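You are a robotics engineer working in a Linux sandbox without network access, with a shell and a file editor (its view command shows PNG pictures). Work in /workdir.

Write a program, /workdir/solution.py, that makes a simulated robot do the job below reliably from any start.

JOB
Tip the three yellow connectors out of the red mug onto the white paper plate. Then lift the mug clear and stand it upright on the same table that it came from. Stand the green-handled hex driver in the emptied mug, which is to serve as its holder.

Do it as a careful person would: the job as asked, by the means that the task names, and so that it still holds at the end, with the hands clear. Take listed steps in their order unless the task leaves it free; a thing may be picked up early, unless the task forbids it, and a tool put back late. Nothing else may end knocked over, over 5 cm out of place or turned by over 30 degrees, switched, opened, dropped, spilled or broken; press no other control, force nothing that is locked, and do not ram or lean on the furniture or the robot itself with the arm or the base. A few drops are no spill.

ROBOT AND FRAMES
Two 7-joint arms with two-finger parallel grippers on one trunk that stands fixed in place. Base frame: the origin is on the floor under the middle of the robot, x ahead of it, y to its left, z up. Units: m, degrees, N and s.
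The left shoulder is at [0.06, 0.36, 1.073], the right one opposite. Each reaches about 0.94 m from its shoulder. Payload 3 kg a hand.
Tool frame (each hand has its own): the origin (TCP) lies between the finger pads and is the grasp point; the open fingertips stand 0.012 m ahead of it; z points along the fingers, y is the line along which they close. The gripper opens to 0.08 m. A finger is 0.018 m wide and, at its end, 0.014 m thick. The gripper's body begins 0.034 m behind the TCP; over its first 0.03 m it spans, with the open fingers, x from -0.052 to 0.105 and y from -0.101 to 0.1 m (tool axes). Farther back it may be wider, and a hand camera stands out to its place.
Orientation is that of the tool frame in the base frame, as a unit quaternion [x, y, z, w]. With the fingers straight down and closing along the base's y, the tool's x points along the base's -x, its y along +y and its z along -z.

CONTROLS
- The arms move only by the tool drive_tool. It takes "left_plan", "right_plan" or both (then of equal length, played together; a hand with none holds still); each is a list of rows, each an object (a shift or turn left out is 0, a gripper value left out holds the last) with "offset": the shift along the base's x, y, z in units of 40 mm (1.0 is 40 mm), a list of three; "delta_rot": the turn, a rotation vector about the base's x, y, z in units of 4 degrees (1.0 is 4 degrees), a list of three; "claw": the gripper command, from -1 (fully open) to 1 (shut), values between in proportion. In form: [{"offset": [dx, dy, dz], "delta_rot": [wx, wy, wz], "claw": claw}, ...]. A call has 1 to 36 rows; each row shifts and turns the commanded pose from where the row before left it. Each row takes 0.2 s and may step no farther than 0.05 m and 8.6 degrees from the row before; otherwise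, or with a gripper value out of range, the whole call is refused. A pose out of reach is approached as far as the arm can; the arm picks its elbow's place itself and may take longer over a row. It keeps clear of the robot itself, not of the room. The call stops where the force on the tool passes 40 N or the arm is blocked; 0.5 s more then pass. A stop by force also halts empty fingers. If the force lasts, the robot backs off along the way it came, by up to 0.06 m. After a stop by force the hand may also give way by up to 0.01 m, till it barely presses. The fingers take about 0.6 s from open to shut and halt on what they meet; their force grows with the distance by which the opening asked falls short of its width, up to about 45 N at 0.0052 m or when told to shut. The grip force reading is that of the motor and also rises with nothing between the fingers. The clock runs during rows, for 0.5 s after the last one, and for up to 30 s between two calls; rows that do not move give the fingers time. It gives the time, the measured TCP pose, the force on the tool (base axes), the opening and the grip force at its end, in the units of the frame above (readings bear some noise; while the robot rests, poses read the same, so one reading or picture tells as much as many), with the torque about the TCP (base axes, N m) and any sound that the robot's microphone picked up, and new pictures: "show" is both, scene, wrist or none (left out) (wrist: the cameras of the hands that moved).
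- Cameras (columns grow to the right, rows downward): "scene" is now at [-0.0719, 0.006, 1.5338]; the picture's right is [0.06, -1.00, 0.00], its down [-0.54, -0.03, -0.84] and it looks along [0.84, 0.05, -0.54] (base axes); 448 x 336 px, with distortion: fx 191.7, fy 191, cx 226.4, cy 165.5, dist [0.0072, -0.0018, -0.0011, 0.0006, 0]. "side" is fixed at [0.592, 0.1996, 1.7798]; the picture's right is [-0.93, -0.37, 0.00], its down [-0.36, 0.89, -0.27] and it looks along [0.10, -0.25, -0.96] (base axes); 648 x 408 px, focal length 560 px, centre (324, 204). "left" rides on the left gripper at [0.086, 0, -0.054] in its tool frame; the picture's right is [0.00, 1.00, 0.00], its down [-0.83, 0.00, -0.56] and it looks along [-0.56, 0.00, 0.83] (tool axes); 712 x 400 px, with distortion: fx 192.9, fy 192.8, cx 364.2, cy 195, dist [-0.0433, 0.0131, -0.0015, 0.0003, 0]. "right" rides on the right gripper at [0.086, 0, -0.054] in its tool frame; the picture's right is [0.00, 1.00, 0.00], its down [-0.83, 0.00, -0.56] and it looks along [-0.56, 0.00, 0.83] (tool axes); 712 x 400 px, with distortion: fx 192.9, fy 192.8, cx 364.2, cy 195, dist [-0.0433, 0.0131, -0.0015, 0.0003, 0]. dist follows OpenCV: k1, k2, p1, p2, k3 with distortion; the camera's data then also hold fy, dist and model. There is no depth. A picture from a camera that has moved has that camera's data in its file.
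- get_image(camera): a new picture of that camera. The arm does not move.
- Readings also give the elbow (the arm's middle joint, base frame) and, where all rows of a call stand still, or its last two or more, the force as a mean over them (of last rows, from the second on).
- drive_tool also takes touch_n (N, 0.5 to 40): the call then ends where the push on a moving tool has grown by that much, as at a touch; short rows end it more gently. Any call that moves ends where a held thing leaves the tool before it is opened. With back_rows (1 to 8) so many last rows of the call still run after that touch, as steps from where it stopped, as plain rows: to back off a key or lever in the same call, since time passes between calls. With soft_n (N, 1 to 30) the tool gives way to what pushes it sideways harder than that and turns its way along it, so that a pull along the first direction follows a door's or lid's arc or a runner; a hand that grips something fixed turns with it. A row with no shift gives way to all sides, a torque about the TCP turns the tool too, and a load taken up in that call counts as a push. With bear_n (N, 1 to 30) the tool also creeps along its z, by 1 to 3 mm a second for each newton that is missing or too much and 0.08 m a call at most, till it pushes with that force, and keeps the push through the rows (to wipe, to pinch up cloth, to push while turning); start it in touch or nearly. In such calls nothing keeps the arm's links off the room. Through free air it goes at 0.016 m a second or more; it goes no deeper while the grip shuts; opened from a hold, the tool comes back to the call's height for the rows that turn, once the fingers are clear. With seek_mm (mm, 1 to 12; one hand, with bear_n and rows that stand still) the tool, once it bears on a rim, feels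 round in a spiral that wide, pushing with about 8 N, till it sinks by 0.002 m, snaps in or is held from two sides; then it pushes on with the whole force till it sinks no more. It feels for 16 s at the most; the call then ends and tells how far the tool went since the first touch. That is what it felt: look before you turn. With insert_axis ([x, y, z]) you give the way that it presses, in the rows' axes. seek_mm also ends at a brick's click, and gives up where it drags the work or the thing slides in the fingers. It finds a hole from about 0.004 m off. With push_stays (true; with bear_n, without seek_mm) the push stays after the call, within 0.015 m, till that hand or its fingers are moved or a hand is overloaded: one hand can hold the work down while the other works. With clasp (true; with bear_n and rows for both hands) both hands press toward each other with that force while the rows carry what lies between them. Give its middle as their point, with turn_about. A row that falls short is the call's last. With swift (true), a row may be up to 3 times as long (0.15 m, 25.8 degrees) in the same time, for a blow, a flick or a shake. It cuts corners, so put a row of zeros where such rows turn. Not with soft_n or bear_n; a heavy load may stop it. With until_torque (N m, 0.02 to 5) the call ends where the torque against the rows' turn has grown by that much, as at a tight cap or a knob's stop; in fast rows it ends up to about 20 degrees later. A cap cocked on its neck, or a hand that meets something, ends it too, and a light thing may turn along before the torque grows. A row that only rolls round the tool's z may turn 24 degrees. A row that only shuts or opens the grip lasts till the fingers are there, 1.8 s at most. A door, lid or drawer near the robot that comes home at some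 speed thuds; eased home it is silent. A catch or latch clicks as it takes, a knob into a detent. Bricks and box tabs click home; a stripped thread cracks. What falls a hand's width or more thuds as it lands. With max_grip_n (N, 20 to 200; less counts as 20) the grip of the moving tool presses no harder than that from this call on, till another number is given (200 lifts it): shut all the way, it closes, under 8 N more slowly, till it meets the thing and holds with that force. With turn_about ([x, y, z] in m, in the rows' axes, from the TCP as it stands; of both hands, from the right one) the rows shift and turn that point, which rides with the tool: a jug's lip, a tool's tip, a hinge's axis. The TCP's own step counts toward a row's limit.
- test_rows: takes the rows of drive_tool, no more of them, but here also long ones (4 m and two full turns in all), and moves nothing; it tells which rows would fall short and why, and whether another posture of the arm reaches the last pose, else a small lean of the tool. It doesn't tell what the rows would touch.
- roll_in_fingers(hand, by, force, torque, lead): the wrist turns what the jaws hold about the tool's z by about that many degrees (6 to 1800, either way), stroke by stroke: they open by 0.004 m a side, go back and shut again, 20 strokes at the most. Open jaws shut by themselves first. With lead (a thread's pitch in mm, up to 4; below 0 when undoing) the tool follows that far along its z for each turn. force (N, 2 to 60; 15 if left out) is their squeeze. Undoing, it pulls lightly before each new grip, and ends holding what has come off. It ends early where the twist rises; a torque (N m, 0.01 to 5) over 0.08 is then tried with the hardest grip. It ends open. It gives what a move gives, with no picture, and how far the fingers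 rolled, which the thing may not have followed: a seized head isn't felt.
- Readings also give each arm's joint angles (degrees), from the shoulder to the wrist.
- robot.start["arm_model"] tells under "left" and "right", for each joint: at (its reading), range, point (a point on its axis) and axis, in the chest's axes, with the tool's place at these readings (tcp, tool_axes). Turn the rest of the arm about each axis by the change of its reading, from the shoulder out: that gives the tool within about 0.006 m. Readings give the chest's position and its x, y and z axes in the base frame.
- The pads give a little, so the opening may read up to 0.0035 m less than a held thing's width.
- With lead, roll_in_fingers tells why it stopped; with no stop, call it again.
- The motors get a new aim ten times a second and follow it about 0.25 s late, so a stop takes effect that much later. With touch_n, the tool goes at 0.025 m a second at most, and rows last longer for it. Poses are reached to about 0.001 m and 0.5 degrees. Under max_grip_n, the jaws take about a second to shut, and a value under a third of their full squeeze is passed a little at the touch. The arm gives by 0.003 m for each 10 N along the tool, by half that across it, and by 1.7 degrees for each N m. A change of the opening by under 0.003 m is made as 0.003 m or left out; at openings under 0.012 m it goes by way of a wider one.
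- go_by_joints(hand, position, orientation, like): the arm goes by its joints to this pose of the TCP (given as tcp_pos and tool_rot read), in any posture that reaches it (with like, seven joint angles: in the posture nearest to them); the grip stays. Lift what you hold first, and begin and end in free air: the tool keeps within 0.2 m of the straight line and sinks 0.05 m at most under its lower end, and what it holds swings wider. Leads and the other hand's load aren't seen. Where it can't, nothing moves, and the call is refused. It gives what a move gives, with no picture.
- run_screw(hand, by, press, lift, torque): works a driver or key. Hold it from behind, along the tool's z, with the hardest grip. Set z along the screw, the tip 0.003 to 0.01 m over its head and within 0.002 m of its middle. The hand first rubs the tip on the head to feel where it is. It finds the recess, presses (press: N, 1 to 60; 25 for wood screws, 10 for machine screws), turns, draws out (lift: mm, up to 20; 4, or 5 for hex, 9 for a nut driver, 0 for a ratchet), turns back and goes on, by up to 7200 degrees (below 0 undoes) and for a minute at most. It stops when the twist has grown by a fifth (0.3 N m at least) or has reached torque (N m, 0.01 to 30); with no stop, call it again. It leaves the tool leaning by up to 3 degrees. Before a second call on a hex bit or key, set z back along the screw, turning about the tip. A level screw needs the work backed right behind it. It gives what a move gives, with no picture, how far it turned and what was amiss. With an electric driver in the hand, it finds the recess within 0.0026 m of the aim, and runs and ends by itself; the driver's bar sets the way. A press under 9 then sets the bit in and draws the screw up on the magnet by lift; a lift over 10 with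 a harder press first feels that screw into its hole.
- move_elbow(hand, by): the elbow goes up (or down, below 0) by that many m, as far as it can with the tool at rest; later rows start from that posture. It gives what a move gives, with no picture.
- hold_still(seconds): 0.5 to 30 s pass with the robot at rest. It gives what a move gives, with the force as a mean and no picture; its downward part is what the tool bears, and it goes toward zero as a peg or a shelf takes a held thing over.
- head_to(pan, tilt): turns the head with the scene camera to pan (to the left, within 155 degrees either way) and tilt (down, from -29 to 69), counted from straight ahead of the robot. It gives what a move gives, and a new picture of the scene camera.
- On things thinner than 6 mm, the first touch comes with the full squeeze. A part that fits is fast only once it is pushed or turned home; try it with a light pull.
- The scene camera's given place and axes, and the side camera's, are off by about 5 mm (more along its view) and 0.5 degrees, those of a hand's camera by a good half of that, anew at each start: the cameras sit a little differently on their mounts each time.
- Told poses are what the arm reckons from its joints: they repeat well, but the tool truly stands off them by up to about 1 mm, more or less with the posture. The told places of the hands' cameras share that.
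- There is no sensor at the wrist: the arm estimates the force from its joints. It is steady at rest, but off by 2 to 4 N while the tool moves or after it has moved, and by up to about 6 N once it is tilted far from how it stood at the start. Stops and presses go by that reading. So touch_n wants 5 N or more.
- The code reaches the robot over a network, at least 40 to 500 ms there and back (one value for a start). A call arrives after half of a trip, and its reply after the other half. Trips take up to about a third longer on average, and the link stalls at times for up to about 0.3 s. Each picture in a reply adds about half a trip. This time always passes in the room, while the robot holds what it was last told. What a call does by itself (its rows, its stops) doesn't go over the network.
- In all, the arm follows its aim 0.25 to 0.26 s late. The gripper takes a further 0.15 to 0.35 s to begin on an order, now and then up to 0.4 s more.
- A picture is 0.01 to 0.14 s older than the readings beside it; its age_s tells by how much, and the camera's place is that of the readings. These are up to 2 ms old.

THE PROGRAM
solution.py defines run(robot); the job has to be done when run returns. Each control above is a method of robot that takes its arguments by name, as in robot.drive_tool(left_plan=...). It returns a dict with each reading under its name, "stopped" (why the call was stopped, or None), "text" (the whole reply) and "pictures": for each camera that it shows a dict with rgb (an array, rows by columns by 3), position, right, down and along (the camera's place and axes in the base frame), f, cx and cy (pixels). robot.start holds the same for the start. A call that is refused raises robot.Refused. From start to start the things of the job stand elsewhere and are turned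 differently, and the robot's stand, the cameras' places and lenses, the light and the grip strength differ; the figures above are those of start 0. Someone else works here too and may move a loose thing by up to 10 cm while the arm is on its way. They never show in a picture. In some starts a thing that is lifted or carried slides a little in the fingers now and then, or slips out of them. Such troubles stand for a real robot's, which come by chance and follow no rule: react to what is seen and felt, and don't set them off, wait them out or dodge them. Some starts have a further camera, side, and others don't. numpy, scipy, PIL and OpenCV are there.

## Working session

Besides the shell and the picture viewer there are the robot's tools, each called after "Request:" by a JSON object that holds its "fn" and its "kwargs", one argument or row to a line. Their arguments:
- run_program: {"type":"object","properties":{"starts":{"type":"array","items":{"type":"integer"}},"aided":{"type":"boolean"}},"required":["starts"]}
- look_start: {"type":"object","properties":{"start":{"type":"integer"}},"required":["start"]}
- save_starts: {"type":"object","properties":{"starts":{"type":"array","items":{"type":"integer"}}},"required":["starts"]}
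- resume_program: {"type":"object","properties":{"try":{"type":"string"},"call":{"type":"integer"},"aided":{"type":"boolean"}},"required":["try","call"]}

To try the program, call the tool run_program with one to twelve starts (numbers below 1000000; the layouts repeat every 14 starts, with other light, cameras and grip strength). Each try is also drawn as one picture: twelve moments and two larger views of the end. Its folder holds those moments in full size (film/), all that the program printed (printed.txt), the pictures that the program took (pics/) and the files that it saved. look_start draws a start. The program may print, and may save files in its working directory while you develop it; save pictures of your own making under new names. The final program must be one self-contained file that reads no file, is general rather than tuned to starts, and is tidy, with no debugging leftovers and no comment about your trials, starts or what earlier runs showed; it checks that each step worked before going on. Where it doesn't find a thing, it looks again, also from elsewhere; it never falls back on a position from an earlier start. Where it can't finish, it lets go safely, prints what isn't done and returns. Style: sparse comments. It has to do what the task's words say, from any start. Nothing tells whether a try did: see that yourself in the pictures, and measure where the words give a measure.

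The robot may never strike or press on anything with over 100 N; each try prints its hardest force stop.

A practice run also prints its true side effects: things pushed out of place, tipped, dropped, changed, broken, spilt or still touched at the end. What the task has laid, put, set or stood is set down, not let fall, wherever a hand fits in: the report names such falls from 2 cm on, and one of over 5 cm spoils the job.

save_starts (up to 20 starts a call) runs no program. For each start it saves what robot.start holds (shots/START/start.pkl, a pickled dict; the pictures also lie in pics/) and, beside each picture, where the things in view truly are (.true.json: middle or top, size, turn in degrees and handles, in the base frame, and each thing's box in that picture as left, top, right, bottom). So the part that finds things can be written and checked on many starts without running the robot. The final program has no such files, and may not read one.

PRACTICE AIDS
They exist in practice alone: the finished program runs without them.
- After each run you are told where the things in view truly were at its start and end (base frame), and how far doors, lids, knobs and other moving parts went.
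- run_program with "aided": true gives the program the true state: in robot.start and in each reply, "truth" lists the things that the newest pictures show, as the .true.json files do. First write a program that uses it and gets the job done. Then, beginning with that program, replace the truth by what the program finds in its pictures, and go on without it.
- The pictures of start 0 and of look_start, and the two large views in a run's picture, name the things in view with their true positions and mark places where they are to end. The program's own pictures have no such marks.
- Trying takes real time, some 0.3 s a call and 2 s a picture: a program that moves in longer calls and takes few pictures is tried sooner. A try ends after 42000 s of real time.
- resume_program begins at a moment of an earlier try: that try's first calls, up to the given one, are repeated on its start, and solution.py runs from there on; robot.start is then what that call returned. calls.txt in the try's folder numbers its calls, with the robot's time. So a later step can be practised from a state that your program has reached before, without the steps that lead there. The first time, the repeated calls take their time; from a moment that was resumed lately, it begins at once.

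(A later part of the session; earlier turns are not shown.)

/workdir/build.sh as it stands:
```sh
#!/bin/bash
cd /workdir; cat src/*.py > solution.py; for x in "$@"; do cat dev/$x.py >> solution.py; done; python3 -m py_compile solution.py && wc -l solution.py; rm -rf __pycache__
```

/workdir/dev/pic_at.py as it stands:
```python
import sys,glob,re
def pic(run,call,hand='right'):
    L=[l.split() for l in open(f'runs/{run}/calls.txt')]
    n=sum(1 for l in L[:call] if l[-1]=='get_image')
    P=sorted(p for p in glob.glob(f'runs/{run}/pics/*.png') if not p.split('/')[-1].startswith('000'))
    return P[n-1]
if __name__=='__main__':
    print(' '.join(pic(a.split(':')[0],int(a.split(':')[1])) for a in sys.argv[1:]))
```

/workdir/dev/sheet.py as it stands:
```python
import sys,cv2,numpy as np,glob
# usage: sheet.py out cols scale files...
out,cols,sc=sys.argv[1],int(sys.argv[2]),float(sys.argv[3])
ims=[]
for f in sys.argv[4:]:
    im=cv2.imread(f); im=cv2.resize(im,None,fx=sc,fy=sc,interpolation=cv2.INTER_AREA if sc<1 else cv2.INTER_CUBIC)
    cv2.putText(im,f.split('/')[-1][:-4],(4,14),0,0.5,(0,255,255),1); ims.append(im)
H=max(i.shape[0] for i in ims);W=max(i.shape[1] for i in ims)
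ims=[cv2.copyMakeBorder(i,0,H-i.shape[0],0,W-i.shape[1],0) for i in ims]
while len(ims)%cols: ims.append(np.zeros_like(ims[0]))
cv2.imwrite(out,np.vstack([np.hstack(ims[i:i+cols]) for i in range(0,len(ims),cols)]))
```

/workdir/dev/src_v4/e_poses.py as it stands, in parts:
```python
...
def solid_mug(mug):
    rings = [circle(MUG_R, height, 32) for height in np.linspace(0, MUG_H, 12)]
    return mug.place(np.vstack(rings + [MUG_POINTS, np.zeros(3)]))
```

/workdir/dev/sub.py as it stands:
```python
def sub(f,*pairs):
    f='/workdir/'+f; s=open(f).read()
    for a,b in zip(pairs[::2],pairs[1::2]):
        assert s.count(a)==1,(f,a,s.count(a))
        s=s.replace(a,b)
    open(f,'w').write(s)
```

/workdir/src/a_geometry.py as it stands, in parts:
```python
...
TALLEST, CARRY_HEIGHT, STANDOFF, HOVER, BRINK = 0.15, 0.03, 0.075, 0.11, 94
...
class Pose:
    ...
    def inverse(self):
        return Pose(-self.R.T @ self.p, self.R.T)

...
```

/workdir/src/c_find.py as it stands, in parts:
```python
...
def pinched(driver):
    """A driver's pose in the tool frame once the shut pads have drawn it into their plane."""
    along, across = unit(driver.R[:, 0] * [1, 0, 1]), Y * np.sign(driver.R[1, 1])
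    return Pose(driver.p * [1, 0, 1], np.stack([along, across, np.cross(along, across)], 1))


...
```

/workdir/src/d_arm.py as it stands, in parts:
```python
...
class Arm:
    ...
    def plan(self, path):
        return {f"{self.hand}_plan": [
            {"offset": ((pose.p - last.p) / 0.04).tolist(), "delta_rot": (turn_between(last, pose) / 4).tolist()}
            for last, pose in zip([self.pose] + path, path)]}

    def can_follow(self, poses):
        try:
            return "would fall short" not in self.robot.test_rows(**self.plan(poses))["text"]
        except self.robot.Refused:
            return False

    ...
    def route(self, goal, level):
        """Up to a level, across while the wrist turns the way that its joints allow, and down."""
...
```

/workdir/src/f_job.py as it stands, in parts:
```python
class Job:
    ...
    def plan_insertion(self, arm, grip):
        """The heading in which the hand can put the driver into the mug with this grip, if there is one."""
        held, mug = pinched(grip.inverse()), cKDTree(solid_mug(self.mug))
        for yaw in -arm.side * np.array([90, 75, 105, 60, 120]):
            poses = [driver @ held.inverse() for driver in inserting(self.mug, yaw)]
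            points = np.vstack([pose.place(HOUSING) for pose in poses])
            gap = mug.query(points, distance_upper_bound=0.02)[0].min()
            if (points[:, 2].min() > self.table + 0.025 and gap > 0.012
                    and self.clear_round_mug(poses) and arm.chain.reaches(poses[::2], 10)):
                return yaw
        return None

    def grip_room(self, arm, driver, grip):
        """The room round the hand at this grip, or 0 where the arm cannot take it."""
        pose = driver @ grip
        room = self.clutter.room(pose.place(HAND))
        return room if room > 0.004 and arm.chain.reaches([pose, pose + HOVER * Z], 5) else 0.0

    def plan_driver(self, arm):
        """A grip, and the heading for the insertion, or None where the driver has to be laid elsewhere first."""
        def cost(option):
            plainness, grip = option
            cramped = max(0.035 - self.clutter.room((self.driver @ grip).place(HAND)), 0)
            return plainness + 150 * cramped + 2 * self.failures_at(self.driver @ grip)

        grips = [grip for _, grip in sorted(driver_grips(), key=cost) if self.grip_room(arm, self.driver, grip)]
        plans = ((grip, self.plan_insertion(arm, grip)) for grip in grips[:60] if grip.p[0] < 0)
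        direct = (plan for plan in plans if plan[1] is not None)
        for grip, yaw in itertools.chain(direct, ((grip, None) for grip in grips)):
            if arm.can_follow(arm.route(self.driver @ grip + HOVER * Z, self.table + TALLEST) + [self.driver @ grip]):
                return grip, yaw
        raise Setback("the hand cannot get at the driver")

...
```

Request:
{"fn": "run_program", "kwargs": {
  "starts": [162,168,169,170,171,172,173,174,175,176,177,178]
}}

```text
start 162: the program ran to its end; ended at 195 s after 136 calls; force stops 0; side effects: none; picture: runs/040_start162/film.png
truly, at the start (base frame, m): mug middle [0.642, 0.02, 0.787], turned 180.0 degrees; paper plate middle [0.674, -0.313, 0.749], turned 176.0 degrees; power connector middle [0.646, 0.012, 0.751], turned 0.0 degrees; power connector middle [0.674, 0.012, 0.751], turned 0.0 degrees; power connector middle [0.66, 0.035, 0.751], turned 0.0 degrees; second window-side table top top [0.925, 0.363, 0.74], turned -88.0 degrees; hex driver middle [0.751, 0.114, 0.748], turned -91.0 degrees
truly, at the end (base frame, m): mug middle [0.632, -0.012, 0.787], turned -179.0 degrees; paper plate middle [0.674, -0.313, 0.749], turned 176.0 degrees; power connector middle [0.632, -0.327, 0.749], turned 67.0 degrees; power connector middle [0.67, -0.305, 0.749], turned 104.0 degrees; power connector middle [0.656, -0.328, 0.753], turned 29.0 degrees; second window-side table top top [0.925, 0.363, 0.74], turned -88.0 degrees; hex driver middle [0.65, -0.026, 0.82], turned 89.0 degrees; tool pouch middle [0.887, -0.027, 0.791], turned 90.0 degrees
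Setback: it slipped out of the fingers
Setback: the driver is not where it was

start 168: the program ran to its end; ended at 136 s after 92 calls; force stops 0; side effects: none; picture: runs/040_start168/film.png
truly, at the start (base frame, m): mug middle [0.692, 0.07, 0.787], turned 180.0 degrees; paper plate middle [0.712, -0.14, 0.749], turned -76.0 degrees; power connector middle [0.696, 0.062, 0.751], turned 0.0 degrees; power connector middle [0.724, 0.062, 0.751], turned 0.0 degrees; power connector middle [0.71, 0.085, 0.751], turned 0.0 degrees; second window-side table top top [0.975, 0.413, 0.74], turned -88.0 degrees; hex driver middle [0.811, 0.21, 0.748], turned -59.0 degrees
truly, at the end (base frame, m): mug middle [0.693, 0.069, 0.787], turned -178.0 degrees; paper plate middle [0.712, -0.14, 0.749], turned -76.0 degrees; power connector middle [0.707, -0.178, 0.749], turned 84.0 degrees; power connector middle [0.723, -0.152, 0.749], turned -143.0 degrees; power connector middle [0.7, -0.113, 0.749], turned -5.0 degrees; second window-side table top top [0.975, 0.413, 0.74], turned -88.0 degrees; hex driver middle [0.712, 0.054, 0.82], turned 89.0 degrees; tool pouch middle [0.937, 0.023, 0.791], turned 90.0 degrees

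start 169: the program ran to its end; ended at 190 s after 124 calls; force stops 0; side effects: none; picture: runs/040_start169/film.png
truly, at the start (base frame, m): mug middle [0.642, -0.03, 0.787], turned 180.0 degrees; paper plate middle [0.735, -0.366, 0.749], turned 95.0 degrees; power connector middle [0.646, -0.038, 0.751], turned 0.0 degrees; power connector middle [0.674, -0.038, 0.751], turned 0.0 degrees; power connector middle [0.66, -0.015, 0.751], turned 0.0 degrees; second window-side table top top [0.925, 0.313, 0.74], turned -88.0 degrees; hex driver middle [0.762, 0.095, 0.748], turned 143.0 degrees
truly, at the end (base frame, m): mug middle [0.644, -0.033, 0.787], turned -179.0 degrees; paper plate middle [0.735, -0.366, 0.749], turned 95.0 degrees; power connector middle [0.729, -0.39, 0.753], turned -153.0 degrees; power connector middle [0.743, -0.36, 0.753], turned 130.0 degrees; power connector middle [0.685, -0.372, 0.749], turned -139.0 degrees; second window-side table top top [0.925, 0.313, 0.74], turned -88.0 degrees; hex driver middle [0.663, -0.048, 0.82], turned 86.0 degrees; tool pouch middle [0.887, -0.077, 0.791], turned 90.0 degrees
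Setback: it slipped out of the fingers

start 170: the program ran to its end; ended at 199 s after 135 calls; force stops 0; side effects: none; picture: runs/040_start170/film.png
truly, at the start (base frame, m): mug middle [0.642, 0.02, 0.787], turned 180.0 degrees; paper plate middle [0.676, -0.209, 0.749], turned 0.0 degrees; power connector middle [0.646, 0.012, 0.751], turned 0.0 degrees; power connector middle [0.674, 0.012, 0.751], turned 0.0 degrees; power connector middle [0.66, 0.035, 0.751], turned 0.0 degrees; second window-side table top top [0.925, 0.363, 0.74], turned -88.0 degrees; hex driver middle [0.818, 0.191, 0.748], turned 125.0 degrees; slim can middle [0.782, 0.516, 0.807], turned 55.0 degrees
truly, at the end (base frame, m): mug middle [0.64, 0.02, 0.787], turned -179.0 degrees; paper plate middle [0.676, -0.209, 0.749], turned 0.0 degrees; power connector middle [0.696, -0.214, 0.749], turned 101.0 degrees; power connector middle [0.67, -0.204, 0.753], turned 111.0 degrees; power connector middle [0.685, -0.268, 0.749], turned 69.0 degrees; second window-side table top top [0.925, 0.363, 0.74], turned -88.0 degrees; hex driver middle [0.657, 0.006, 0.82], turned 91.0 degrees; tool pouch middle [0.887, -0.027, 0.791], turned 90.0 degrees
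Setback: the driver is not where it was

start 171: the program ran to its end; ended at 185 s after 112 calls; force stops 0; side effects: none; picture: runs/040_start171/film.png
truly, at the start (base frame, m): mug middle [0.642, 0.07, 0.787], turned 180.0 degrees; paper plate middle [0.664, -0.185, 0.749], turned 85.0 degrees; power connector middle [0.646, 0.062, 0.751], turned 0.0 degrees; power connector middle [0.674, 0.062, 0.751], turned 0.0 degrees; power connector middle [0.66, 0.085, 0.751], turned 0.0 degrees; second window-side table top top [0.925, 0.413, 0.74], turned -88.0 degrees; hex driver middle [0.813, 0.389, 0.748], turned 129.0 degrees; slim can middle [0.782, 0.566, 0.807], turned 55.0 degrees
truly, at the end (base frame, m): mug middle [0.639, 0.072, 0.787], turned -178.0 degrees; paper plate middle [0.664, -0.185, 0.749], turned 85.0 degrees; power connector middle [0.625, -0.221, 0.749], turned 33.0 degrees; power connector middle [0.65, -0.202, 0.749], turned 121.0 degrees; power connector middle [0.671, -0.158, 0.749], turned -19.0 degrees; second window-side table top top [0.925, 0.413, 0.74], turned -88.0 degrees; hex driver middle [0.658, 0.058, 0.82], turned 91.0 degrees; tool pouch middle [0.887, 0.023, 0.791], turned 90.0 degrees
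Setback: the driver is not where it was

start 172: the program ran to its end; ended at 141 s after 94 calls; force stops 0; side effects: none; picture: runs/040_start172/film.png
truly, at the start (base frame, m): mug middle [0.642, 0.02, 0.787], turned 180.0 degrees; paper plate middle [0.669, -0.264, 0.749], turned 69.0 degrees; power connector middle [0.646, 0.012, 0.751], turned 0.0 degrees; power connector middle [0.674, 0.012, 0.751], turned 0.0 degrees; power connector middle [0.66, 0.035, 0.751], turned 0.0 degrees; second window-side table top top [0.925, 0.363, 0.74], turned -88.0 degrees; hex driver middle [0.659, 0.316, 0.748], turned -4.0 degrees
truly, at the end (base frame, m): mug middle [0.643, 0.023, 0.787], turned 179.0 degrees; paper plate middle [0.669, -0.264, 0.749], turned 69.0 degrees; power connector middle [0.677, -0.275, 0.749], turned 112.0 degrees; power connector middle [0.649, -0.288, 0.749], turned 169.0 degrees; power connector middle [0.621, -0.295, 0.749], turned 105.0 degrees; second window-side table top top [0.925, 0.363, 0.74], turned -88.0 degrees; hex driver middle [0.661, 0.007, 0.82], turned 90.0 degrees; tool pouch middle [0.887, -0.027, 0.791], turned 90.0 degrees

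start 173: the program ran to its end; ended at 141 s after 92 calls; force stops 0; side effects: none; picture: runs/040_start173/film.png
truly, at the start (base frame, m): mug middle [0.642, -0.03, 0.787], turned 180.0 degrees; paper plate middle [0.669, -0.229, 0.749], turned 95.0 degrees; power connector middle [0.646, -0.038, 0.751], turned 0.0 degrees; power connector middle [0.674, -0.038, 0.751], turned 0.0 degrees; power connector middle [0.66, -0.015, 0.751], turned 0.0 degrees; second window-side table top top [0.925, 0.313, 0.74], turned -88.0 degrees; hex driver middle [0.621, 0.374, 0.748], turned -4.0 degrees
truly, at the end (base frame, m): mug middle [0.643, -0.028, 0.787], turned -179.0 degrees; paper plate middle [0.669, -0.229, 0.749], turned 95.0 degrees; power connector middle [0.65, -0.287, 0.749], turned 88.0 degrees; power connector middle [0.63, -0.276, 0.749], turned -120.0 degrees; power connector middle [0.667, -0.203, 0.749], turned -12.0 degrees; second window-side table top top [0.925, 0.313, 0.74], turned -88.0 degrees; hex driver middle [0.661, -0.043, 0.82], turned 90.0 degrees; tool pouch middle [0.887, -0.077, 0.791], turned 90.0 degrees

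start 174: the program ran to its end; ended at 131 s after 92 calls; force stops 0; side effects: none; picture: runs/040_start174/film.png
truly, at the start (base frame, m): mug middle [0.642, 0.02, 0.787], turned 180.0 degrees; paper plate middle [0.685, -0.198, 0.749], turned 99.0 degrees; power connector middle [0.646, 0.012, 0.751], turned 0.0 degrees; power connector middle [0.674, 0.012, 0.751], turned 0.0 degrees; power connector middle [0.66, 0.035, 0.751], turned 0.0 degrees; second window-side table top top [0.925, 0.363, 0.74], turned -88.0 degrees; hex driver middle [0.608, 0.324, 0.748], turned -62.0 degrees
truly, at the end (base frame, m): mug middle [0.641, 0.019, 0.787], turned -180.0 degrees; paper plate middle [0.685, -0.198, 0.749], turned 99.0 degrees; power connector middle [0.662, -0.215, 0.753], turned -119.0 degrees; power connector middle [0.701, -0.176, 0.753], turned -45.0 degrees; power connector middle [0.68, -0.226, 0.749], turned 180.0 degrees; second window-side table top top [0.925, 0.363, 0.74], turned -88.0 degrees; hex driver middle [0.659, 0.004, 0.82], turned 94.0 degrees; tool pouch middle [0.887, -0.027, 0.791], turned 90.0 degrees

start 175: the program ran to its end; ended at 168 s after 114 calls; force stops 0; side effects: none; picture: runs/040_start175/film.png
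truly, at the start (base frame, m): mug middle [0.642, 0.02, 0.787], turned 180.0 degrees; paper plate middle [0.68, -0.243, 0.749], turned -83.0 degrees; power connector middle [0.646, 0.012, 0.751], turned 0.0 degrees; power connector middle [0.674, 0.012, 0.751], turned 0.0 degrees; power connector middle [0.66, 0.035, 0.751], turned 0.0 degrees; second window-side table top top [0.925, 0.363, 0.74], turned -88.0 degrees; hex driver middle [0.754, 0.215, 0.748], turned -124.0 degrees; slim can middle [0.782, 0.516, 0.807], turned 55.0 degrees
truly, at the end (base frame, m): mug middle [0.641, 0.018, 0.787], turned -179.0 degrees; paper plate middle [0.68, -0.243, 0.749], turned -83.0 degrees; power connector middle [0.655, -0.248, 0.749], turned -67.0 degrees; power connector middle [0.654, -0.226, 0.753], turned -147.0 degrees; power connector middle [0.697, -0.228, 0.749], turned 52.0 degrees; second window-side table top top [0.925, 0.363, 0.74], turned -88.0 degrees; hex driver middle [0.66, 0.004, 0.82], turned 90.0 degrees; tool pouch middle [0.887, -0.027, 0.791], turned 90.0 degrees
Setback: the driver is not where it was

start 176: the program ran to its end; ended at 170 s after 114 calls; force stops 0; side effects: none; picture: runs/040_start176/film.png
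truly, at the start (base frame, m): mug middle [0.642, 0.02, 0.787], turned 180.0 degrees; paper plate middle [0.674, -0.313, 0.749], turned 176.0 degrees; power connector middle [0.646, 0.012, 0.751], turned 0.0 degrees; power connector middle [0.674, 0.012, 0.751], turned 0.0 degrees; power connector middle [0.66, 0.035, 0.751], turned 0.0 degrees; second window-side table top top [0.925, 0.363, 0.74], turned -88.0 degrees; hex driver middle [0.751, 0.114, 0.748], turned -91.0 degrees
truly, at the end (base frame, m): mug middle [0.629, 0.009, 0.787], turned -178.0 degrees; paper plate middle [0.674, -0.313, 0.749], turned 176.0 degrees; power connector middle [0.663, -0.349, 0.749], turned 82.0 degrees; power connector middle [0.683, -0.327, 0.749], turned 118.0 degrees; power connector middle [0.651, -0.293, 0.749], turned 52.0 degrees; second window-side table top top [0.925, 0.363, 0.74], turned -88.0 degrees; hex driver middle [0.647, -0.006, 0.82], turned 92.0 degrees; tool pouch middle [0.887, -0.027, 0.791], turned 90.0 degrees
Setback: the driver is not where it was

start 177: the program ran to its end; ended at 139 s after 92 calls; force stops 0; side effects: none; picture: runs/040_start177/film.png
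truly, at the start (base frame, m): mug middle [0.642, 0.07, 0.787], turned 180.0 degrees; paper plate middle [0.662, -0.206, 0.749], turned 4.0 degrees; power connector middle [0.646, 0.062, 0.751], turned 0.0 degrees; power connector middle [0.674, 0.062, 0.751], turned 0.0 degrees; power connector middle [0.66, 0.085, 0.751], turned 0.0 degrees; second window-side table top top [0.925, 0.413, 0.74], turned -88.0 degrees; hex driver middle [0.79, 0.397, 0.748], turned 42.0 degrees; slim can middle [0.782, 0.566, 0.807], turned 55.0 degrees
truly, at the end (base frame, m): mug middle [0.639, 0.071, 0.787], turned 180.0 degrees; paper plate middle [0.662, -0.206, 0.749], turned 3.0 degrees; power connector middle [0.662, -0.221, 0.749], turned -109.0 degrees; power connector middle [0.674, -0.198, 0.749], turned 9.0 degrees; power connector middle [0.656, -0.188, 0.753], turned 61.0 degrees; second window-side table top top [0.925, 0.413, 0.74], turned -88.0 degrees; hex driver middle [0.656, 0.055, 0.82], turned 90.0 degrees; tool pouch middle [0.887, 0.023, 0.791], turned 90.0 degrees

start 178: the program ran to its end; ended at 154 s after 92 calls; force stops 0; side effects: none; picture: runs/040_start178/film.png
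truly, at the start (base frame, m): mug middle [0.692, 0.07, 0.787], turned 180.0 degrees; paper plate middle [0.748, -0.133, 0.749], turned 3.0 degrees; power connector middle [0.696, 0.062, 0.751], turned 0.0 degrees; power connector middle [0.724, 0.062, 0.751], turned 0.0 degrees; power connector middle [0.71, 0.085, 0.751], turned 0.0 degrees; second window-side table top top [0.975, 0.413, 0.74], turned -88.0 degrees; hex driver middle [0.84, 0.206, 0.748], turned 13.0 degrees
truly, at the end (base frame, m): mug middle [0.685, 0.069, 0.787], turned -178.0 degrees; paper plate middle [0.748, -0.133, 0.749], turned 3.0 degrees; power connector middle [0.77, -0.159, 0.749], turned 127.0 degrees; power connector middle [0.759, -0.122, 0.749], turned -7.0 degrees; power connector middle [0.734, -0.133, 0.749], turned -79.0 degrees; second window-side table top top [0.975, 0.413, 0.74], turned -88.0 degrees; hex driver middle [0.703, 0.054, 0.82], turned 91.0 degrees; tool pouch middle [0.937, 0.023, 0.791], turned 90.0 degrees
```

```bash
cd /workdir; rm -rf dev/src_v5; cp -r src dev/src_v5; for s in 162 169 170; do echo == $s; grep -E "SETBACK|hooked|SOUND|plan_driver|lay_driver|take_mug|take_driver|pour done|left the tool" runs/040_start$s/log.txt | cut -c1-170; done; cat runs/040_start169/printed.txt
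```

```text
== 162
23s c19 take_mug table 0.7392 w 0.0138 force 41.0 (1.2)
26s c20   STOP stopped in row 8 (right hand): the held thing left the tool; the commanded pose is now the measured 
26s c21 pour SETBACK it slipped out of the fingers
26s c21 empty_mug SETBACK it slipped out of the fingers
26s c22 mug_hooked False tcp [604, -36, 841] [] 
54s c43 take_mug table 0.7392 w 0.0138 force 41.0 (1.4)
73s c55 pour done (1.7)
120s c87 plan_driver p [-12, 0, 4] z [ 0.  0. -1.] x [-1.  0.  0.] yaw -90 room 0.060 spare 43 (1.4)
131s c94 take_driver SETBACK the driver is not where it was
131s c94 stand_driver SETBACK the driver is not where it was
148s c107 plan_driver p [-28, 0, 6] z [ 0.34  0.06 -0.94] x [-0.93 -0.16 -0.34] yaw -90 room 0.033 spare 42 
168s c121 take_driver w 0.0163 [761, 65, 778] yaw -80 tilt -0 
== 169
23s c19 take_mug table 0.7395 w 0.0137 force 33.8 (1.4)
42s c31 pour done (1.7)
91s c65 plan_driver p [-12, 0, 4] z [ 0.  0. -1.] x [-0.98 -0.17  0.  ] yaw -90 room 0.006 spare 11 (1.3)
114s c79 take_driver w 0.0173 [785, 73, 778] yaw 153 tilt -0 
115s c80   STOP stopped in row 1 (left hand): the held thing left the tool; the commanded pose is now the measured o
116s c81 insert_driver SETBACK it slipped out of the fingers
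116s c81 stand_driver SETBACK it slipped out of the fingers
116s c82 mug_hooked False tcp [796, 67, 792] [] 
136s c94 plan_driver p [-12, 0, 4] z [ 0.  0. -1.] x [-1.  0.  0.] yaw -90 room 0.005 spare 10 (1.1)
159s c108 take_driver w 0.0162 [785, 70, 778] yaw 152 tilt 0 
== 170
22s c19 take_mug table 0.7407 w 0.0136 force 23.8 (1.3)
40s c31 pour done (1.9)
85s c63 plan_driver p [-12, 1, 8] z [ 0.   -0.12 -0.99] x [ 1. -0.  0.] yaw None room 0.038 spare 14 (1.5)
96s c71 take_driver SETBACK the driver is not where it was
96s c71 stand_driver SETBACK the driver is not where it was
112s c83 plan_driver p [13, 0, 7] z [-0.44  0.   -0.9 ] x [-0.9   0.    0.44] yaw None room 0.029 spare 17 (2.1)
134s c96 take_driver w 0.0164 [857, 262, 779] yaw 126 tilt -0 
145s c100 lay_driver done 
152s c106 plan_driver p [-12, 0, 4] z [ 0.  0. -1.] x [-1.  0.  0.] yaw -90 room 0.060 spare 44 (1.4)
175s c120 take_driver w 0.0164 [766, 260, 779] yaw 65 tilt -0 
Setback: it slipped out of the fingers
```

View /workdir/runs/040_start169/film.png

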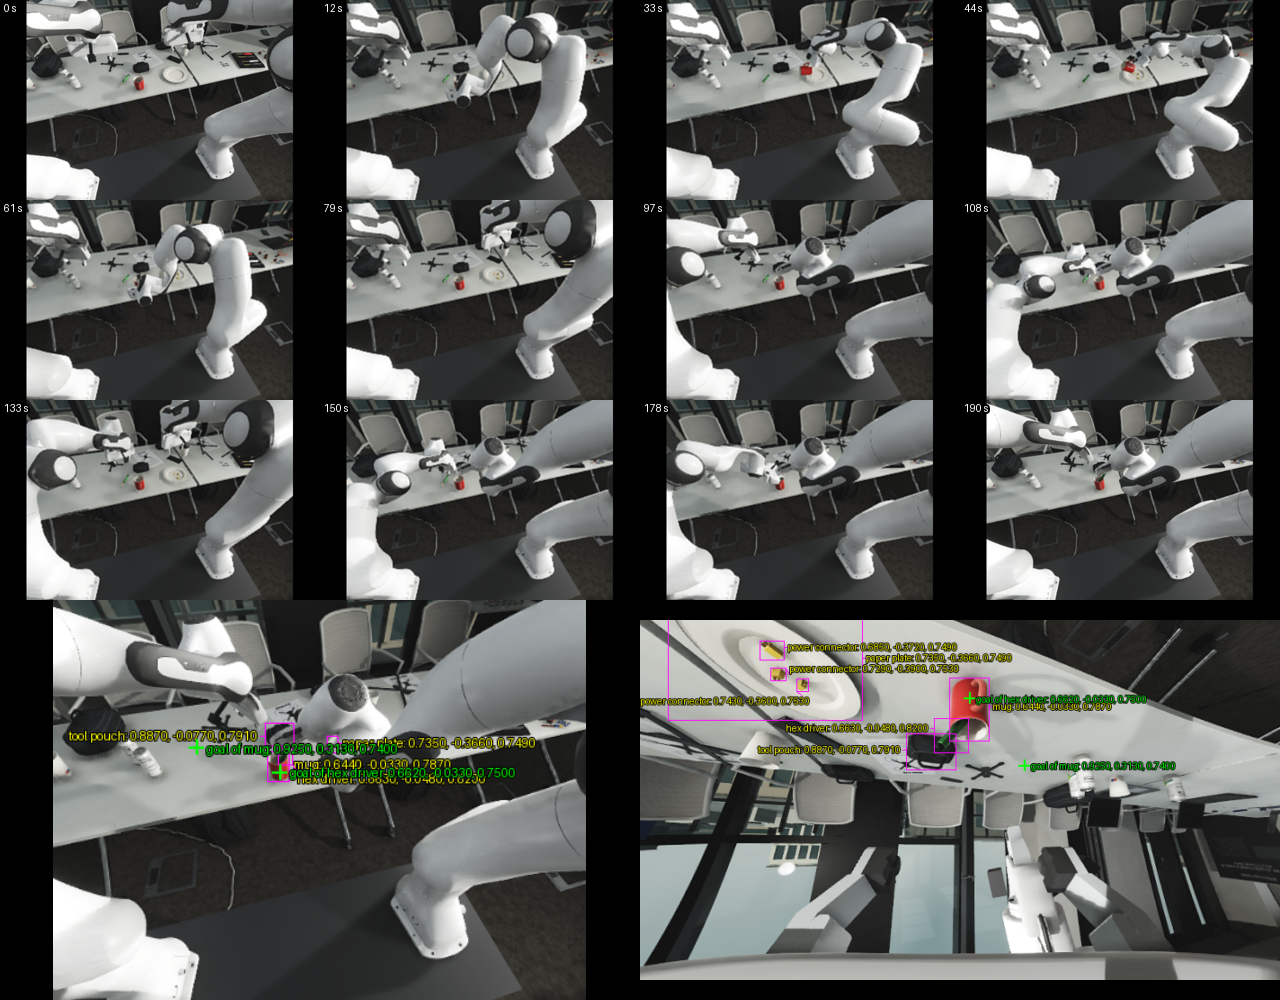

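```bash
cd /workdir; grep -H plan_driver runs/0{21,25,39,40}_start*/log.txt | awk '{for(i=1;i<=NF;i++) if($i=="room" && $(i+1)<0.02) print}' | sed 's|runs/||; s|/log.txt||' | cut -c1-160; ls runs/040_start169/clutter* runs/040_start169/film; python3 dev/sheet.py view/h.png 2 1.0 runs/040_start169/film/07_108s.png $(python3 dev/pic_at.py 040_start169:70 040_start169:75) runs/040_start169/clutter064.png
```

```text
021_start138:85s c61 plan_driver p [-12, 0, 4] z [ 0.  0. -1.] x [-1.  0.  0.] yaw -90 room 0.006 spare 13 (1.6)
021_start141:94s c61 plan_driver p [-12, 0, 4] z [ 0.  0. -1.] x [-0.94 -0.34  0.  ] yaw -90 room 0.009 spare 8 (1.4)
025_start150:142s c85 plan_driver p [-11, 0, 5] z [-0.17  0.   -0.98] x [-0.98  0.    0.17] yaw -90 room 0.004 spare 30 (1.0)
025_start150:180s c108 plan_driver p [-24, 1, 6] z [-0.29 -0.11 -0.95] x [-0.89 -0.33  0.31] yaw -90 room 0.005 spare 30 (1.1)
025_start150:216s c130 plan_driver p [-12, 0, 4] z [ 0.  0. -1.] x [-0.98  0.17  0.  ] yaw -90 room 0.004 spare 40 (1.1)
025_start155:93s c64 plan_driver p [-11, 0, 5] z [-0.16 -0.06 -0.98] x [-0.93 -0.34  0.17] yaw -90 room 0.017 spare 33 (1.5)
039_start156:97s c63 plan_driver p [-25, 0, 5] z [-0.16 -0.06 -0.98] x [-0.93 -0.34  0.17] yaw -90 room 0.019 spare 6 (1.5)
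040_start169:91s c65 plan_driver p [-12, 0, 4] z [ 0.  0. -1.] x [-0.98 -0.17  0.  ] yaw -90 room 0.006 spare 11 (1.3)
040_start169:136s c94 plan_driver p [-12, 0, 4] z [ 0.  0. -1.] x [-1.  0.  0.] yaw -90 room 0.005 spare 10 (1.1)
runs/040_start169/clutter002.png
runs/040_start169/clutter007.png
runs/040_start169/clutter051.png
runs/040_start169/clutter064.png
runs/040_start169/clutter093.png

runs/040_start169/film:
00_0s.png
01_12s.png
02_33s.png
03_44s.png
04_61s.png
05_79s.png
06_97s.png
07_108s.png
08_133s.png
09_150s.png
10_178s.png
11_190s.png
```

View /workdir/view/h.png

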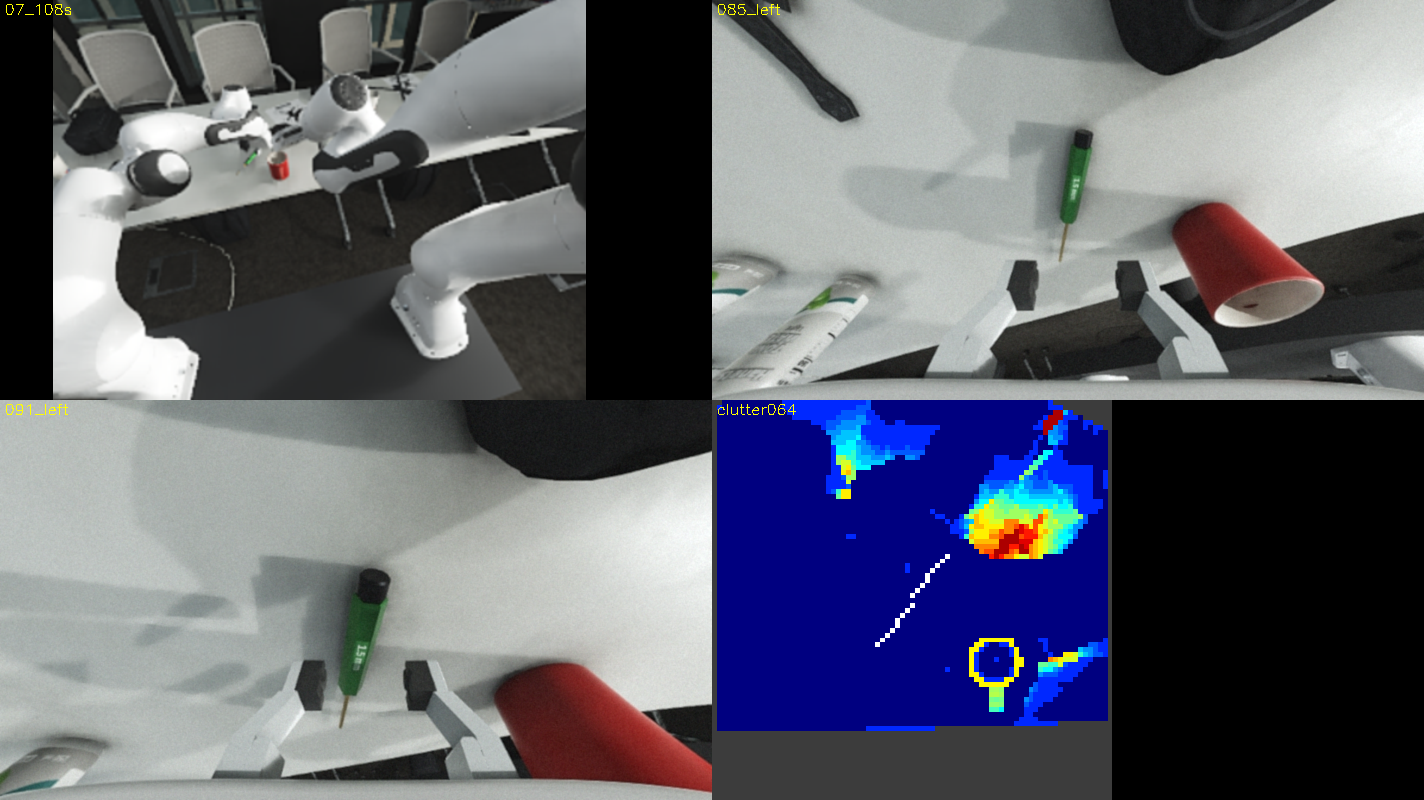

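```bash
cd /workdir; python3 - <<'E'
import sys; sys.path.insert(0,'dev')
from sub import sub
sub('src/f_job.py','''        plans = ((grip, self.plan_insertion(arm, grip)) for grip in grips[:60] if grip.p[0] < 0)
        direct = (plan for plan in plans if plan[1] is not None)
        for grip, yaw in itertools.chain(direct, ((grip, None) for grip in grips)):
            if arm.can_follow(arm.route(self.driver @ grip + HOVER * Z, self.table + TALLEST) + [self.driver @ grip]):
                return grip, yaw
''','''        direct = (grip for grip in grips[:60]
                  if self.grip_room(arm, self.driver, grip) > 0.013 and self.plan_insertion(arm, grip) is not None)
        for grip in itertools.chain(direct, grips):
            if arm.can_follow(arm.route(self.driver @ grip + HOVER * Z, self.table + TALLEST) + [self.driver @ grip]):
                return grip, self.plan_insertion(arm, grip)
''',
'''        held, mug = pinched(grip.inverse()), cKDTree(solid_mug(self.mug))
''','''        if grip.p[0] > 0:
            return None
        held, mug = pinched(grip.inverse()), cKDTree(solid_mug(self.mug))
''')
E
./build.sh probe
```

```text
1411 solution.py
```

Request:
{"fn": "run_program", "kwargs": {
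  "starts": [169,150,138,179,180,181,182,183,184,185,186,187]
}}

```text
start 169: the program ran to its end; ended at 142 s after 93 calls; force stops 0; side effects: none; picture: runs/041_start169/film.png
truly, at the start (base frame, m): mug middle [0.642, -0.03, 0.787], turned 180.0 degrees; paper plate middle [0.735, -0.366, 0.749], turned 95.0 degrees; power connector middle [0.646, -0.038, 0.751], turned 0.0 degrees; power connector middle [0.674, -0.038, 0.751], turned 0.0 degrees; power connector middle [0.66, -0.015, 0.751], turned 0.0 degrees; second window-side table top top [0.925, 0.313, 0.74], turned -88.0 degrees; hex driver middle [0.762, 0.095, 0.748], turned 143.0 degrees
truly, at the end (base frame, m): mug middle [0.644, -0.031, 0.787], turned -179.0 degrees; paper plate middle [0.735, -0.366, 0.749], turned 95.0 degrees; power connector middle [0.711, -0.401, 0.749], turned -174.0 degrees; power connector middle [0.697, -0.342, 0.749], turned 57.0 degrees; power connector middle [0.747, -0.366, 0.753], turned 151.0 degrees; second window-side table top top [0.925, 0.313, 0.74], turned -88.0 degrees; hex driver middle [0.664, -0.046, 0.82], turned 86.0 degrees; tool pouch middle [0.887, -0.077, 0.791], turned 90.0 degrees

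start 150: the program ran to its end; ended at 150 s after 92 calls; force stops 0; side effects: none; picture: runs/041_start150/film.png
truly, at the start (base frame, m): mug middle [0.692, 0.07, 0.787], turned 180.0 degrees; paper plate middle [0.748, -0.133, 0.749], turned 3.0 degrees; power connector middle [0.696, 0.062, 0.751], turned 0.0 degrees; power connector middle [0.724, 0.062, 0.751], turned 0.0 degrees; power connector middle [0.71, 0.085, 0.751], turned 0.0 degrees; second window-side table top top [0.975, 0.413, 0.74], turned -88.0 degrees; hex driver middle [0.84, 0.206, 0.748], turned 13.0 degrees
truly, at the end (base frame, m): mug middle [0.693, 0.058, 0.787], turned 179.0 degrees; paper plate middle [0.748, -0.133, 0.749], turned 3.0 degrees; power connector middle [0.766, -0.126, 0.749], turned 83.0 degrees; power connector middle [0.737, -0.154, 0.749], turned 101.0 degrees; power connector middle [0.731, -0.172, 0.753], turned -57.0 degrees; second window-side table top top [0.975, 0.413, 0.74], turned -88.0 degrees; hex driver middle [0.711, 0.042, 0.82], turned 89.0 degrees; tool pouch middle [0.937, 0.023, 0.791], turned 90.0 degrees

start 138: the program ran to its end; ended at 166 s after 114 calls; force stops 0; side effects: none; picture: runs/041_start138/film.png
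truly, at the start (base frame, m): mug middle [0.642, -0.03, 0.787], turned 180.0 degrees; paper plate middle [0.7, -0.296, 0.749], turned -90.0 degrees; power connector middle [0.646, -0.038, 0.751], turned 0.0 degrees; power connector middle [0.674, -0.038, 0.751], turned 0.0 degrees; power connector middle [0.66, -0.015, 0.751], turned 0.0 degrees; second window-side table top top [0.925, 0.313, 0.74], turned -88.0 degrees; hex driver middle [0.837, 0.125, 0.748], turned 43.0 degrees
truly, at the end (base frame, m): mug middle [0.644, -0.031, 0.787], turned 179.0 degrees; paper plate middle [0.7, -0.296, 0.749], turned -90.0 degrees; power connector middle [0.717, -0.285, 0.749], turned 91.0 degrees; power connector middle [0.692, -0.299, 0.749], turned 84.0 degrees; power connector middle [0.69, -0.321, 0.749], turned 129.0 degrees; second window-side table top top [0.925, 0.313, 0.74], turned -88.0 degrees; hex driver middle [0.661, -0.047, 0.82], turned 89.0 degrees; tool pouch middle [0.887, -0.077, 0.791], turned 90.0 degrees
Setback: the driver is not where it was

start 179: the program ran to its end; ended at 178 s after 112 calls; force stops 0; side effects: none; picture: runs/041_start179/film.png
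truly, at the start (base frame, m): mug middle [0.642, 0.02, 0.787], turned 180.0 degrees; paper plate middle [0.727, -0.301, 0.749], turned -72.0 degrees; power connector middle [0.646, 0.012, 0.751], turned 0.0 degrees; power connector middle [0.674, 0.012, 0.751], turned 0.0 degrees; power connector middle [0.66, 0.035, 0.751], turned 0.0 degrees; second window-side table top top [0.925, 0.363, 0.74], turned -88.0 degrees; hex driver middle [0.831, 0.28, 0.748], turned -100.0 degrees
truly, at the end (base frame, m): mug middle [0.641, 0.019, 0.787], turned -180.0 degrees; paper plate middle [0.727, -0.301, 0.749], turned -72.0 degrees; power connector middle [0.748, -0.295, 0.749], turned 107.0 degrees; power connector middle [0.716, -0.318, 0.749], turned 15.0 degrees; power connector middle [0.695, -0.353, 0.749], turned -30.0 degrees; second window-side table top top [0.925, 0.363, 0.74], turned -88.0 degrees; hex driver middle [0.66, 0.004, 0.82], turned 88.0 degrees; tool pouch middle [0.887, -0.027, 0.791], turned 90.0 degrees
Setback: the driver is not where it was

start 180: the program ran to its end; ended at 142 s after 94 calls; force stops 0; side effects: none; picture: runs/041_start180/film.png
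truly, at the start (base frame, m): mug middle [0.642, -0.03, 0.787], turned 180.0 degrees; paper plate middle [0.7, -0.296, 0.749], turned -90.0 degrees; power connector middle [0.646, -0.038, 0.751], turned 0.0 degrees; power connector middle [0.674, -0.038, 0.751], turned 0.0 degrees; power connector middle [0.66, -0.015, 0.751], turned 0.0 degrees; second window-side table top top [0.925, 0.313, 0.74], turned -88.0 degrees; hex driver middle [0.837, 0.125, 0.748], turned 43.0 degrees
truly, at the end (base frame, m): mug middle [0.644, -0.031, 0.787], turned -178.0 degrees; paper plate middle [0.7, -0.296, 0.749], turned -90.0 degrees; power connector middle [0.693, -0.274, 0.749], turned -62.0 degrees; power connector middle [0.708, -0.352, 0.749], turned 122.0 degrees; power connector middle [0.689, -0.355, 0.749], turned 32.0 degrees; second window-side table top top [0.925, 0.313, 0.74], turned -88.0 degrees; hex driver middle [0.663, -0.046, 0.82], turned 92.0 degrees; tool pouch middle [0.887, -0.077, 0.791], turned 90.0 degrees

start 181: the program ran to its end; ended at 147 s after 92 calls; force stops 0; side effects: none; picture: runs/041_start181/film.png
truly, at the start (base frame, m): mug middle [0.642, 0.02, 0.787], turned 180.0 degrees; paper plate middle [0.678, -0.297, 0.749], turned 165.0 degrees; power connector middle [0.646, 0.012, 0.751], turned 0.0 degrees; power connector middle [0.674, 0.012, 0.751], turned 0.0 degrees; power connector middle [0.66, 0.035, 0.751], turned 0.0 degrees; second window-side table top top [0.925, 0.363, 0.74], turned -88.0 degrees; hex driver middle [0.742, 0.219, 0.748], turned 40.0 degrees
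truly, at the end (base frame, m): mug middle [0.641, 0.023, 0.787], turned 180.0 degrees; paper plate middle [0.678, -0.297, 0.749], turned 165.0 degrees; power connector middle [0.676, -0.314, 0.753], turned 170.0 degrees; power connector middle [0.664, -0.297, 0.749], turned -98.0 degrees; power connector middle [0.648, -0.284, 0.749], turned 10.0 degrees; second window-side table top top [0.925, 0.363, 0.74], turned -88.0 degrees; hex driver middle [0.659, 0.008, 0.82], turned 91.0 degrees; tool pouch middle [0.887, -0.027, 0.791], turned 90.0 degrees

start 182: the program ran to its end; ended at 136 s after 92 calls; force stops 0; side effects: none; picture: runs/041_start182/film.png
truly, at the start (base frame, m): mug middle [0.692, 0.07, 0.787], turned 180.0 degrees; paper plate middle [0.712, -0.14, 0.749], turned -76.0 degrees; power connector middle [0.696, 0.062, 0.751], turned 0.0 degrees; power connector middle [0.724, 0.062, 0.751], turned 0.0 degrees; power connector middle [0.71, 0.085, 0.751], turned 0.0 degrees; second window-side table top top [0.975, 0.413, 0.74], turned -88.0 degrees; hex driver middle [0.811, 0.21, 0.748], turned -59.0 degrees; slim can middle [0.832, 0.566, 0.807], turned 55.0 degrees
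truly, at the end (base frame, m): mug middle [0.688, 0.071, 0.787], turned -180.0 degrees; paper plate middle [0.712, -0.14, 0.749], turned -76.0 degrees; power connector middle [0.694, -0.171, 0.753], turned -79.0 degrees; power connector middle [0.737, -0.161, 0.749], turned 117.0 degrees; power connector middle [0.712, -0.125, 0.749], turned 14.0 degrees; second window-side table top top [0.975, 0.413, 0.74], turned -88.0 degrees; hex driver middle [0.706, 0.056, 0.82], turned 91.0 degrees; tool pouch middle [0.937, 0.023, 0.791], turned 90.0 degrees

start 183: the program ran to its end; ended at 318 s after 175 calls; force stops 0; side effects: none; picture: runs/041_start183/film.png
truly, at the start (base frame, m): mug middle [0.642, -0.03, 0.787], turned 180.0 degrees; paper plate middle [0.735, -0.366, 0.749], turned 95.0 degrees; power connector middle [0.646, -0.038, 0.751], turned 0.0 degrees; power connector middle [0.674, -0.038, 0.751], turned 0.0 degrees; power connector middle [0.66, -0.015, 0.751], turned 0.0 degrees; second window-side table top top [0.925, 0.313, 0.74], turned -88.0 degrees; hex driver middle [0.762, 0.095, 0.748], turned 143.0 degrees
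truly, at the end (base frame, m): mug middle [0.641, -0.031, 0.787], turned -179.0 degrees; paper plate middle [0.735, -0.366, 0.749], turned 95.0 degrees; power connector middle [0.725, -0.383, 0.749], turned -83.0 degrees; power connector middle [0.727, -0.366, 0.758], turned 100.0 degrees; power connector middle [0.728, -0.364, 0.749], turned 113.0 degrees; second window-side table top top [0.925, 0.313, 0.74], turned -88.0 degrees; hex driver middle [0.659, -0.046, 0.82], turned 89.0 degrees; tool pouch middle [0.887, -0.077, 0.791], turned 90.0 degrees
Setback: not all connectors show on the plate
Setback: not all connectors show on the plate
Setback: not all connectors show on the plate
Setback: not all connectors show on the plate
Not done: getting all three connectors onto the plate.

start 184: the program ran to its end; ended at 149 s after 95 calls; force stops 0; side effects: none; picture: runs/041_start184/film.png
truly, at the start (base frame, m): mug middle [0.642, 0.02, 0.787], turned 180.0 degrees; paper plate middle [0.676, -0.209, 0.749], turned 0.0 degrees; power connector middle [0.646, 0.012, 0.751], turned 0.0 degrees; power connector middle [0.66, 0.035, 0.751], turned 0.0 degrees; second window-side table top top [0.925, 0.363, 0.74], turned -88.0 degrees; hex driver middle [0.818, 0.191, 0.748], turned 125.0 degrees
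truly, at the end (base frame, m): mug middle [0.64, 0.018, 0.787], turned -179.0 degrees; paper plate middle [0.676, -0.209, 0.749], turned 0.0 degrees; power connector middle [0.662, -0.207, 0.749], turned 85.0 degrees; power connector middle [0.705, -0.234, 0.749], turned 11.0 degrees; power connector middle [0.664, -0.239, 0.749], turned 38.0 degrees; second window-side table top top [0.925, 0.363, 0.74], turned -88.0 degrees; hex driver middle [0.658, 0.003, 0.82], turned 91.0 degrees; tool pouch middle [0.887, -0.027, 0.791], turned 90.0 degrees

start 185: the program ran to its end; ended at 189 s after 115 calls; force stops 0; side effects: none; picture: runs/041_start185/film.png
truly, at the start (base frame, m): mug middle [0.642, 0.07, 0.787], turned 180.0 degrees; paper plate middle [0.664, -0.185, 0.749], turned 85.0 degrees; power connector middle [0.646, 0.062, 0.751], turned 0.0 degrees; second window-side table top top [0.925, 0.413, 0.74], turned -88.0 degrees; hex driver middle [0.813, 0.389, 0.748], turned 129.0 degrees
truly, at the end (base frame, m): mug middle [0.641, 0.07, 0.787], turned -177.0 degrees; paper plate middle [0.664, -0.185, 0.749], turned 85.0 degrees; power connector middle [0.677, -0.177, 0.753], turned -167.0 degrees; power connector middle [0.65, -0.18, 0.749], turned 70.0 degrees; power connector middle [0.643, -0.203, 0.749], turned -14.0 degrees; second window-side table top top [0.925, 0.413, 0.74], turned -88.0 degrees; hex driver middle [0.661, 0.056, 0.82], turned 87.0 degrees; tool pouch middle [0.887, 0.023, 0.791], turned 90.0 degrees
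Setback: the driver is not where it was

start 186: the program ran to its end; ended at 198 s after 123 calls; force stops 0; side effects: none; picture: runs/041_start186/film.png
truly, at the start (base frame, m): mug middle [0.642, 0.02, 0.787], turned 180.0 degrees; paper plate middle [0.669, -0.264, 0.749], turned 69.0 degrees; power connector middle [0.646, 0.012, 0.751], turned 0.0 degrees; power connector middle [0.674, 0.012, 0.751], turned 0.0 degrees; power connector middle [0.66, 0.035, 0.751], turned 0.0 degrees; second window-side table top top [0.925, 0.363, 0.74], turned -88.0 degrees; hex driver middle [0.659, 0.316, 0.748], turned -4.0 degrees
truly, at the end (base frame, m): mug middle [0.644, 0.023, 0.787], turned 178.0 degrees; paper plate middle [0.669, -0.264, 0.749], turned 69.0 degrees; power connector middle [0.691, -0.274, 0.749], turned 107.0 degrees; power connector middle [0.631, -0.268, 0.749], turned -173.0 degrees; power connector middle [0.628, -0.297, 0.749], turned -153.0 degrees; second window-side table top top [0.925, 0.363, 0.74], turned -88.0 degrees; hex driver middle [0.661, 0.007, 0.82], turned 86.0 degrees; tool pouch middle [0.887, -0.027, 0.791], turned 90.0 degrees
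Setback: no arm can tip the mug over the plate
Setback: it slipped out of the fingers

start 187: the program ran to its end; ended at 274 s after 150 calls; force stops 0; side effects: none; picture: runs/041_start187/film.png
truly, at the start (base frame, m): mug middle [0.642, -0.03, 0.787], turned 180.0 degrees; paper plate middle [0.669, -0.229, 0.749], turned 95.0 degrees; power connector middle [0.646, -0.038, 0.751], turned 0.0 degrees; power connector middle [0.674, -0.038, 0.751], turned 0.0 degrees; power connector middle [0.66, -0.015, 0.751], turned 0.0 degrees; second window-side table top top [0.925, 0.313, 0.74], turned -88.0 degrees; hex driver middle [0.621, 0.374, 0.748], turned -4.0 degrees
truly, at the end (base frame, m): mug middle [0.639, -0.033, 0.787], turned -178.0 degrees; paper plate middle [0.669, -0.229, 0.749], turned 95.0 degrees; power connector middle [0.627, -0.266, 0.749], turned -78.0 degrees; power connector middle [0.706, -0.205, 0.749], turned -14.0 degrees; power connector middle [0.654, -0.23, 0.749], turned -42.0 degrees; second window-side table top top [0.925, 0.313, 0.74], turned -88.0 degrees; hex driver middle [0.658, -0.047, 0.82], turned 91.0 degrees; tool pouch middle [0.887, -0.077, 0.791], turned 90.0 degrees
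Setback: it slipped out of the fingers
Setback: it slipped out of the fingers
```

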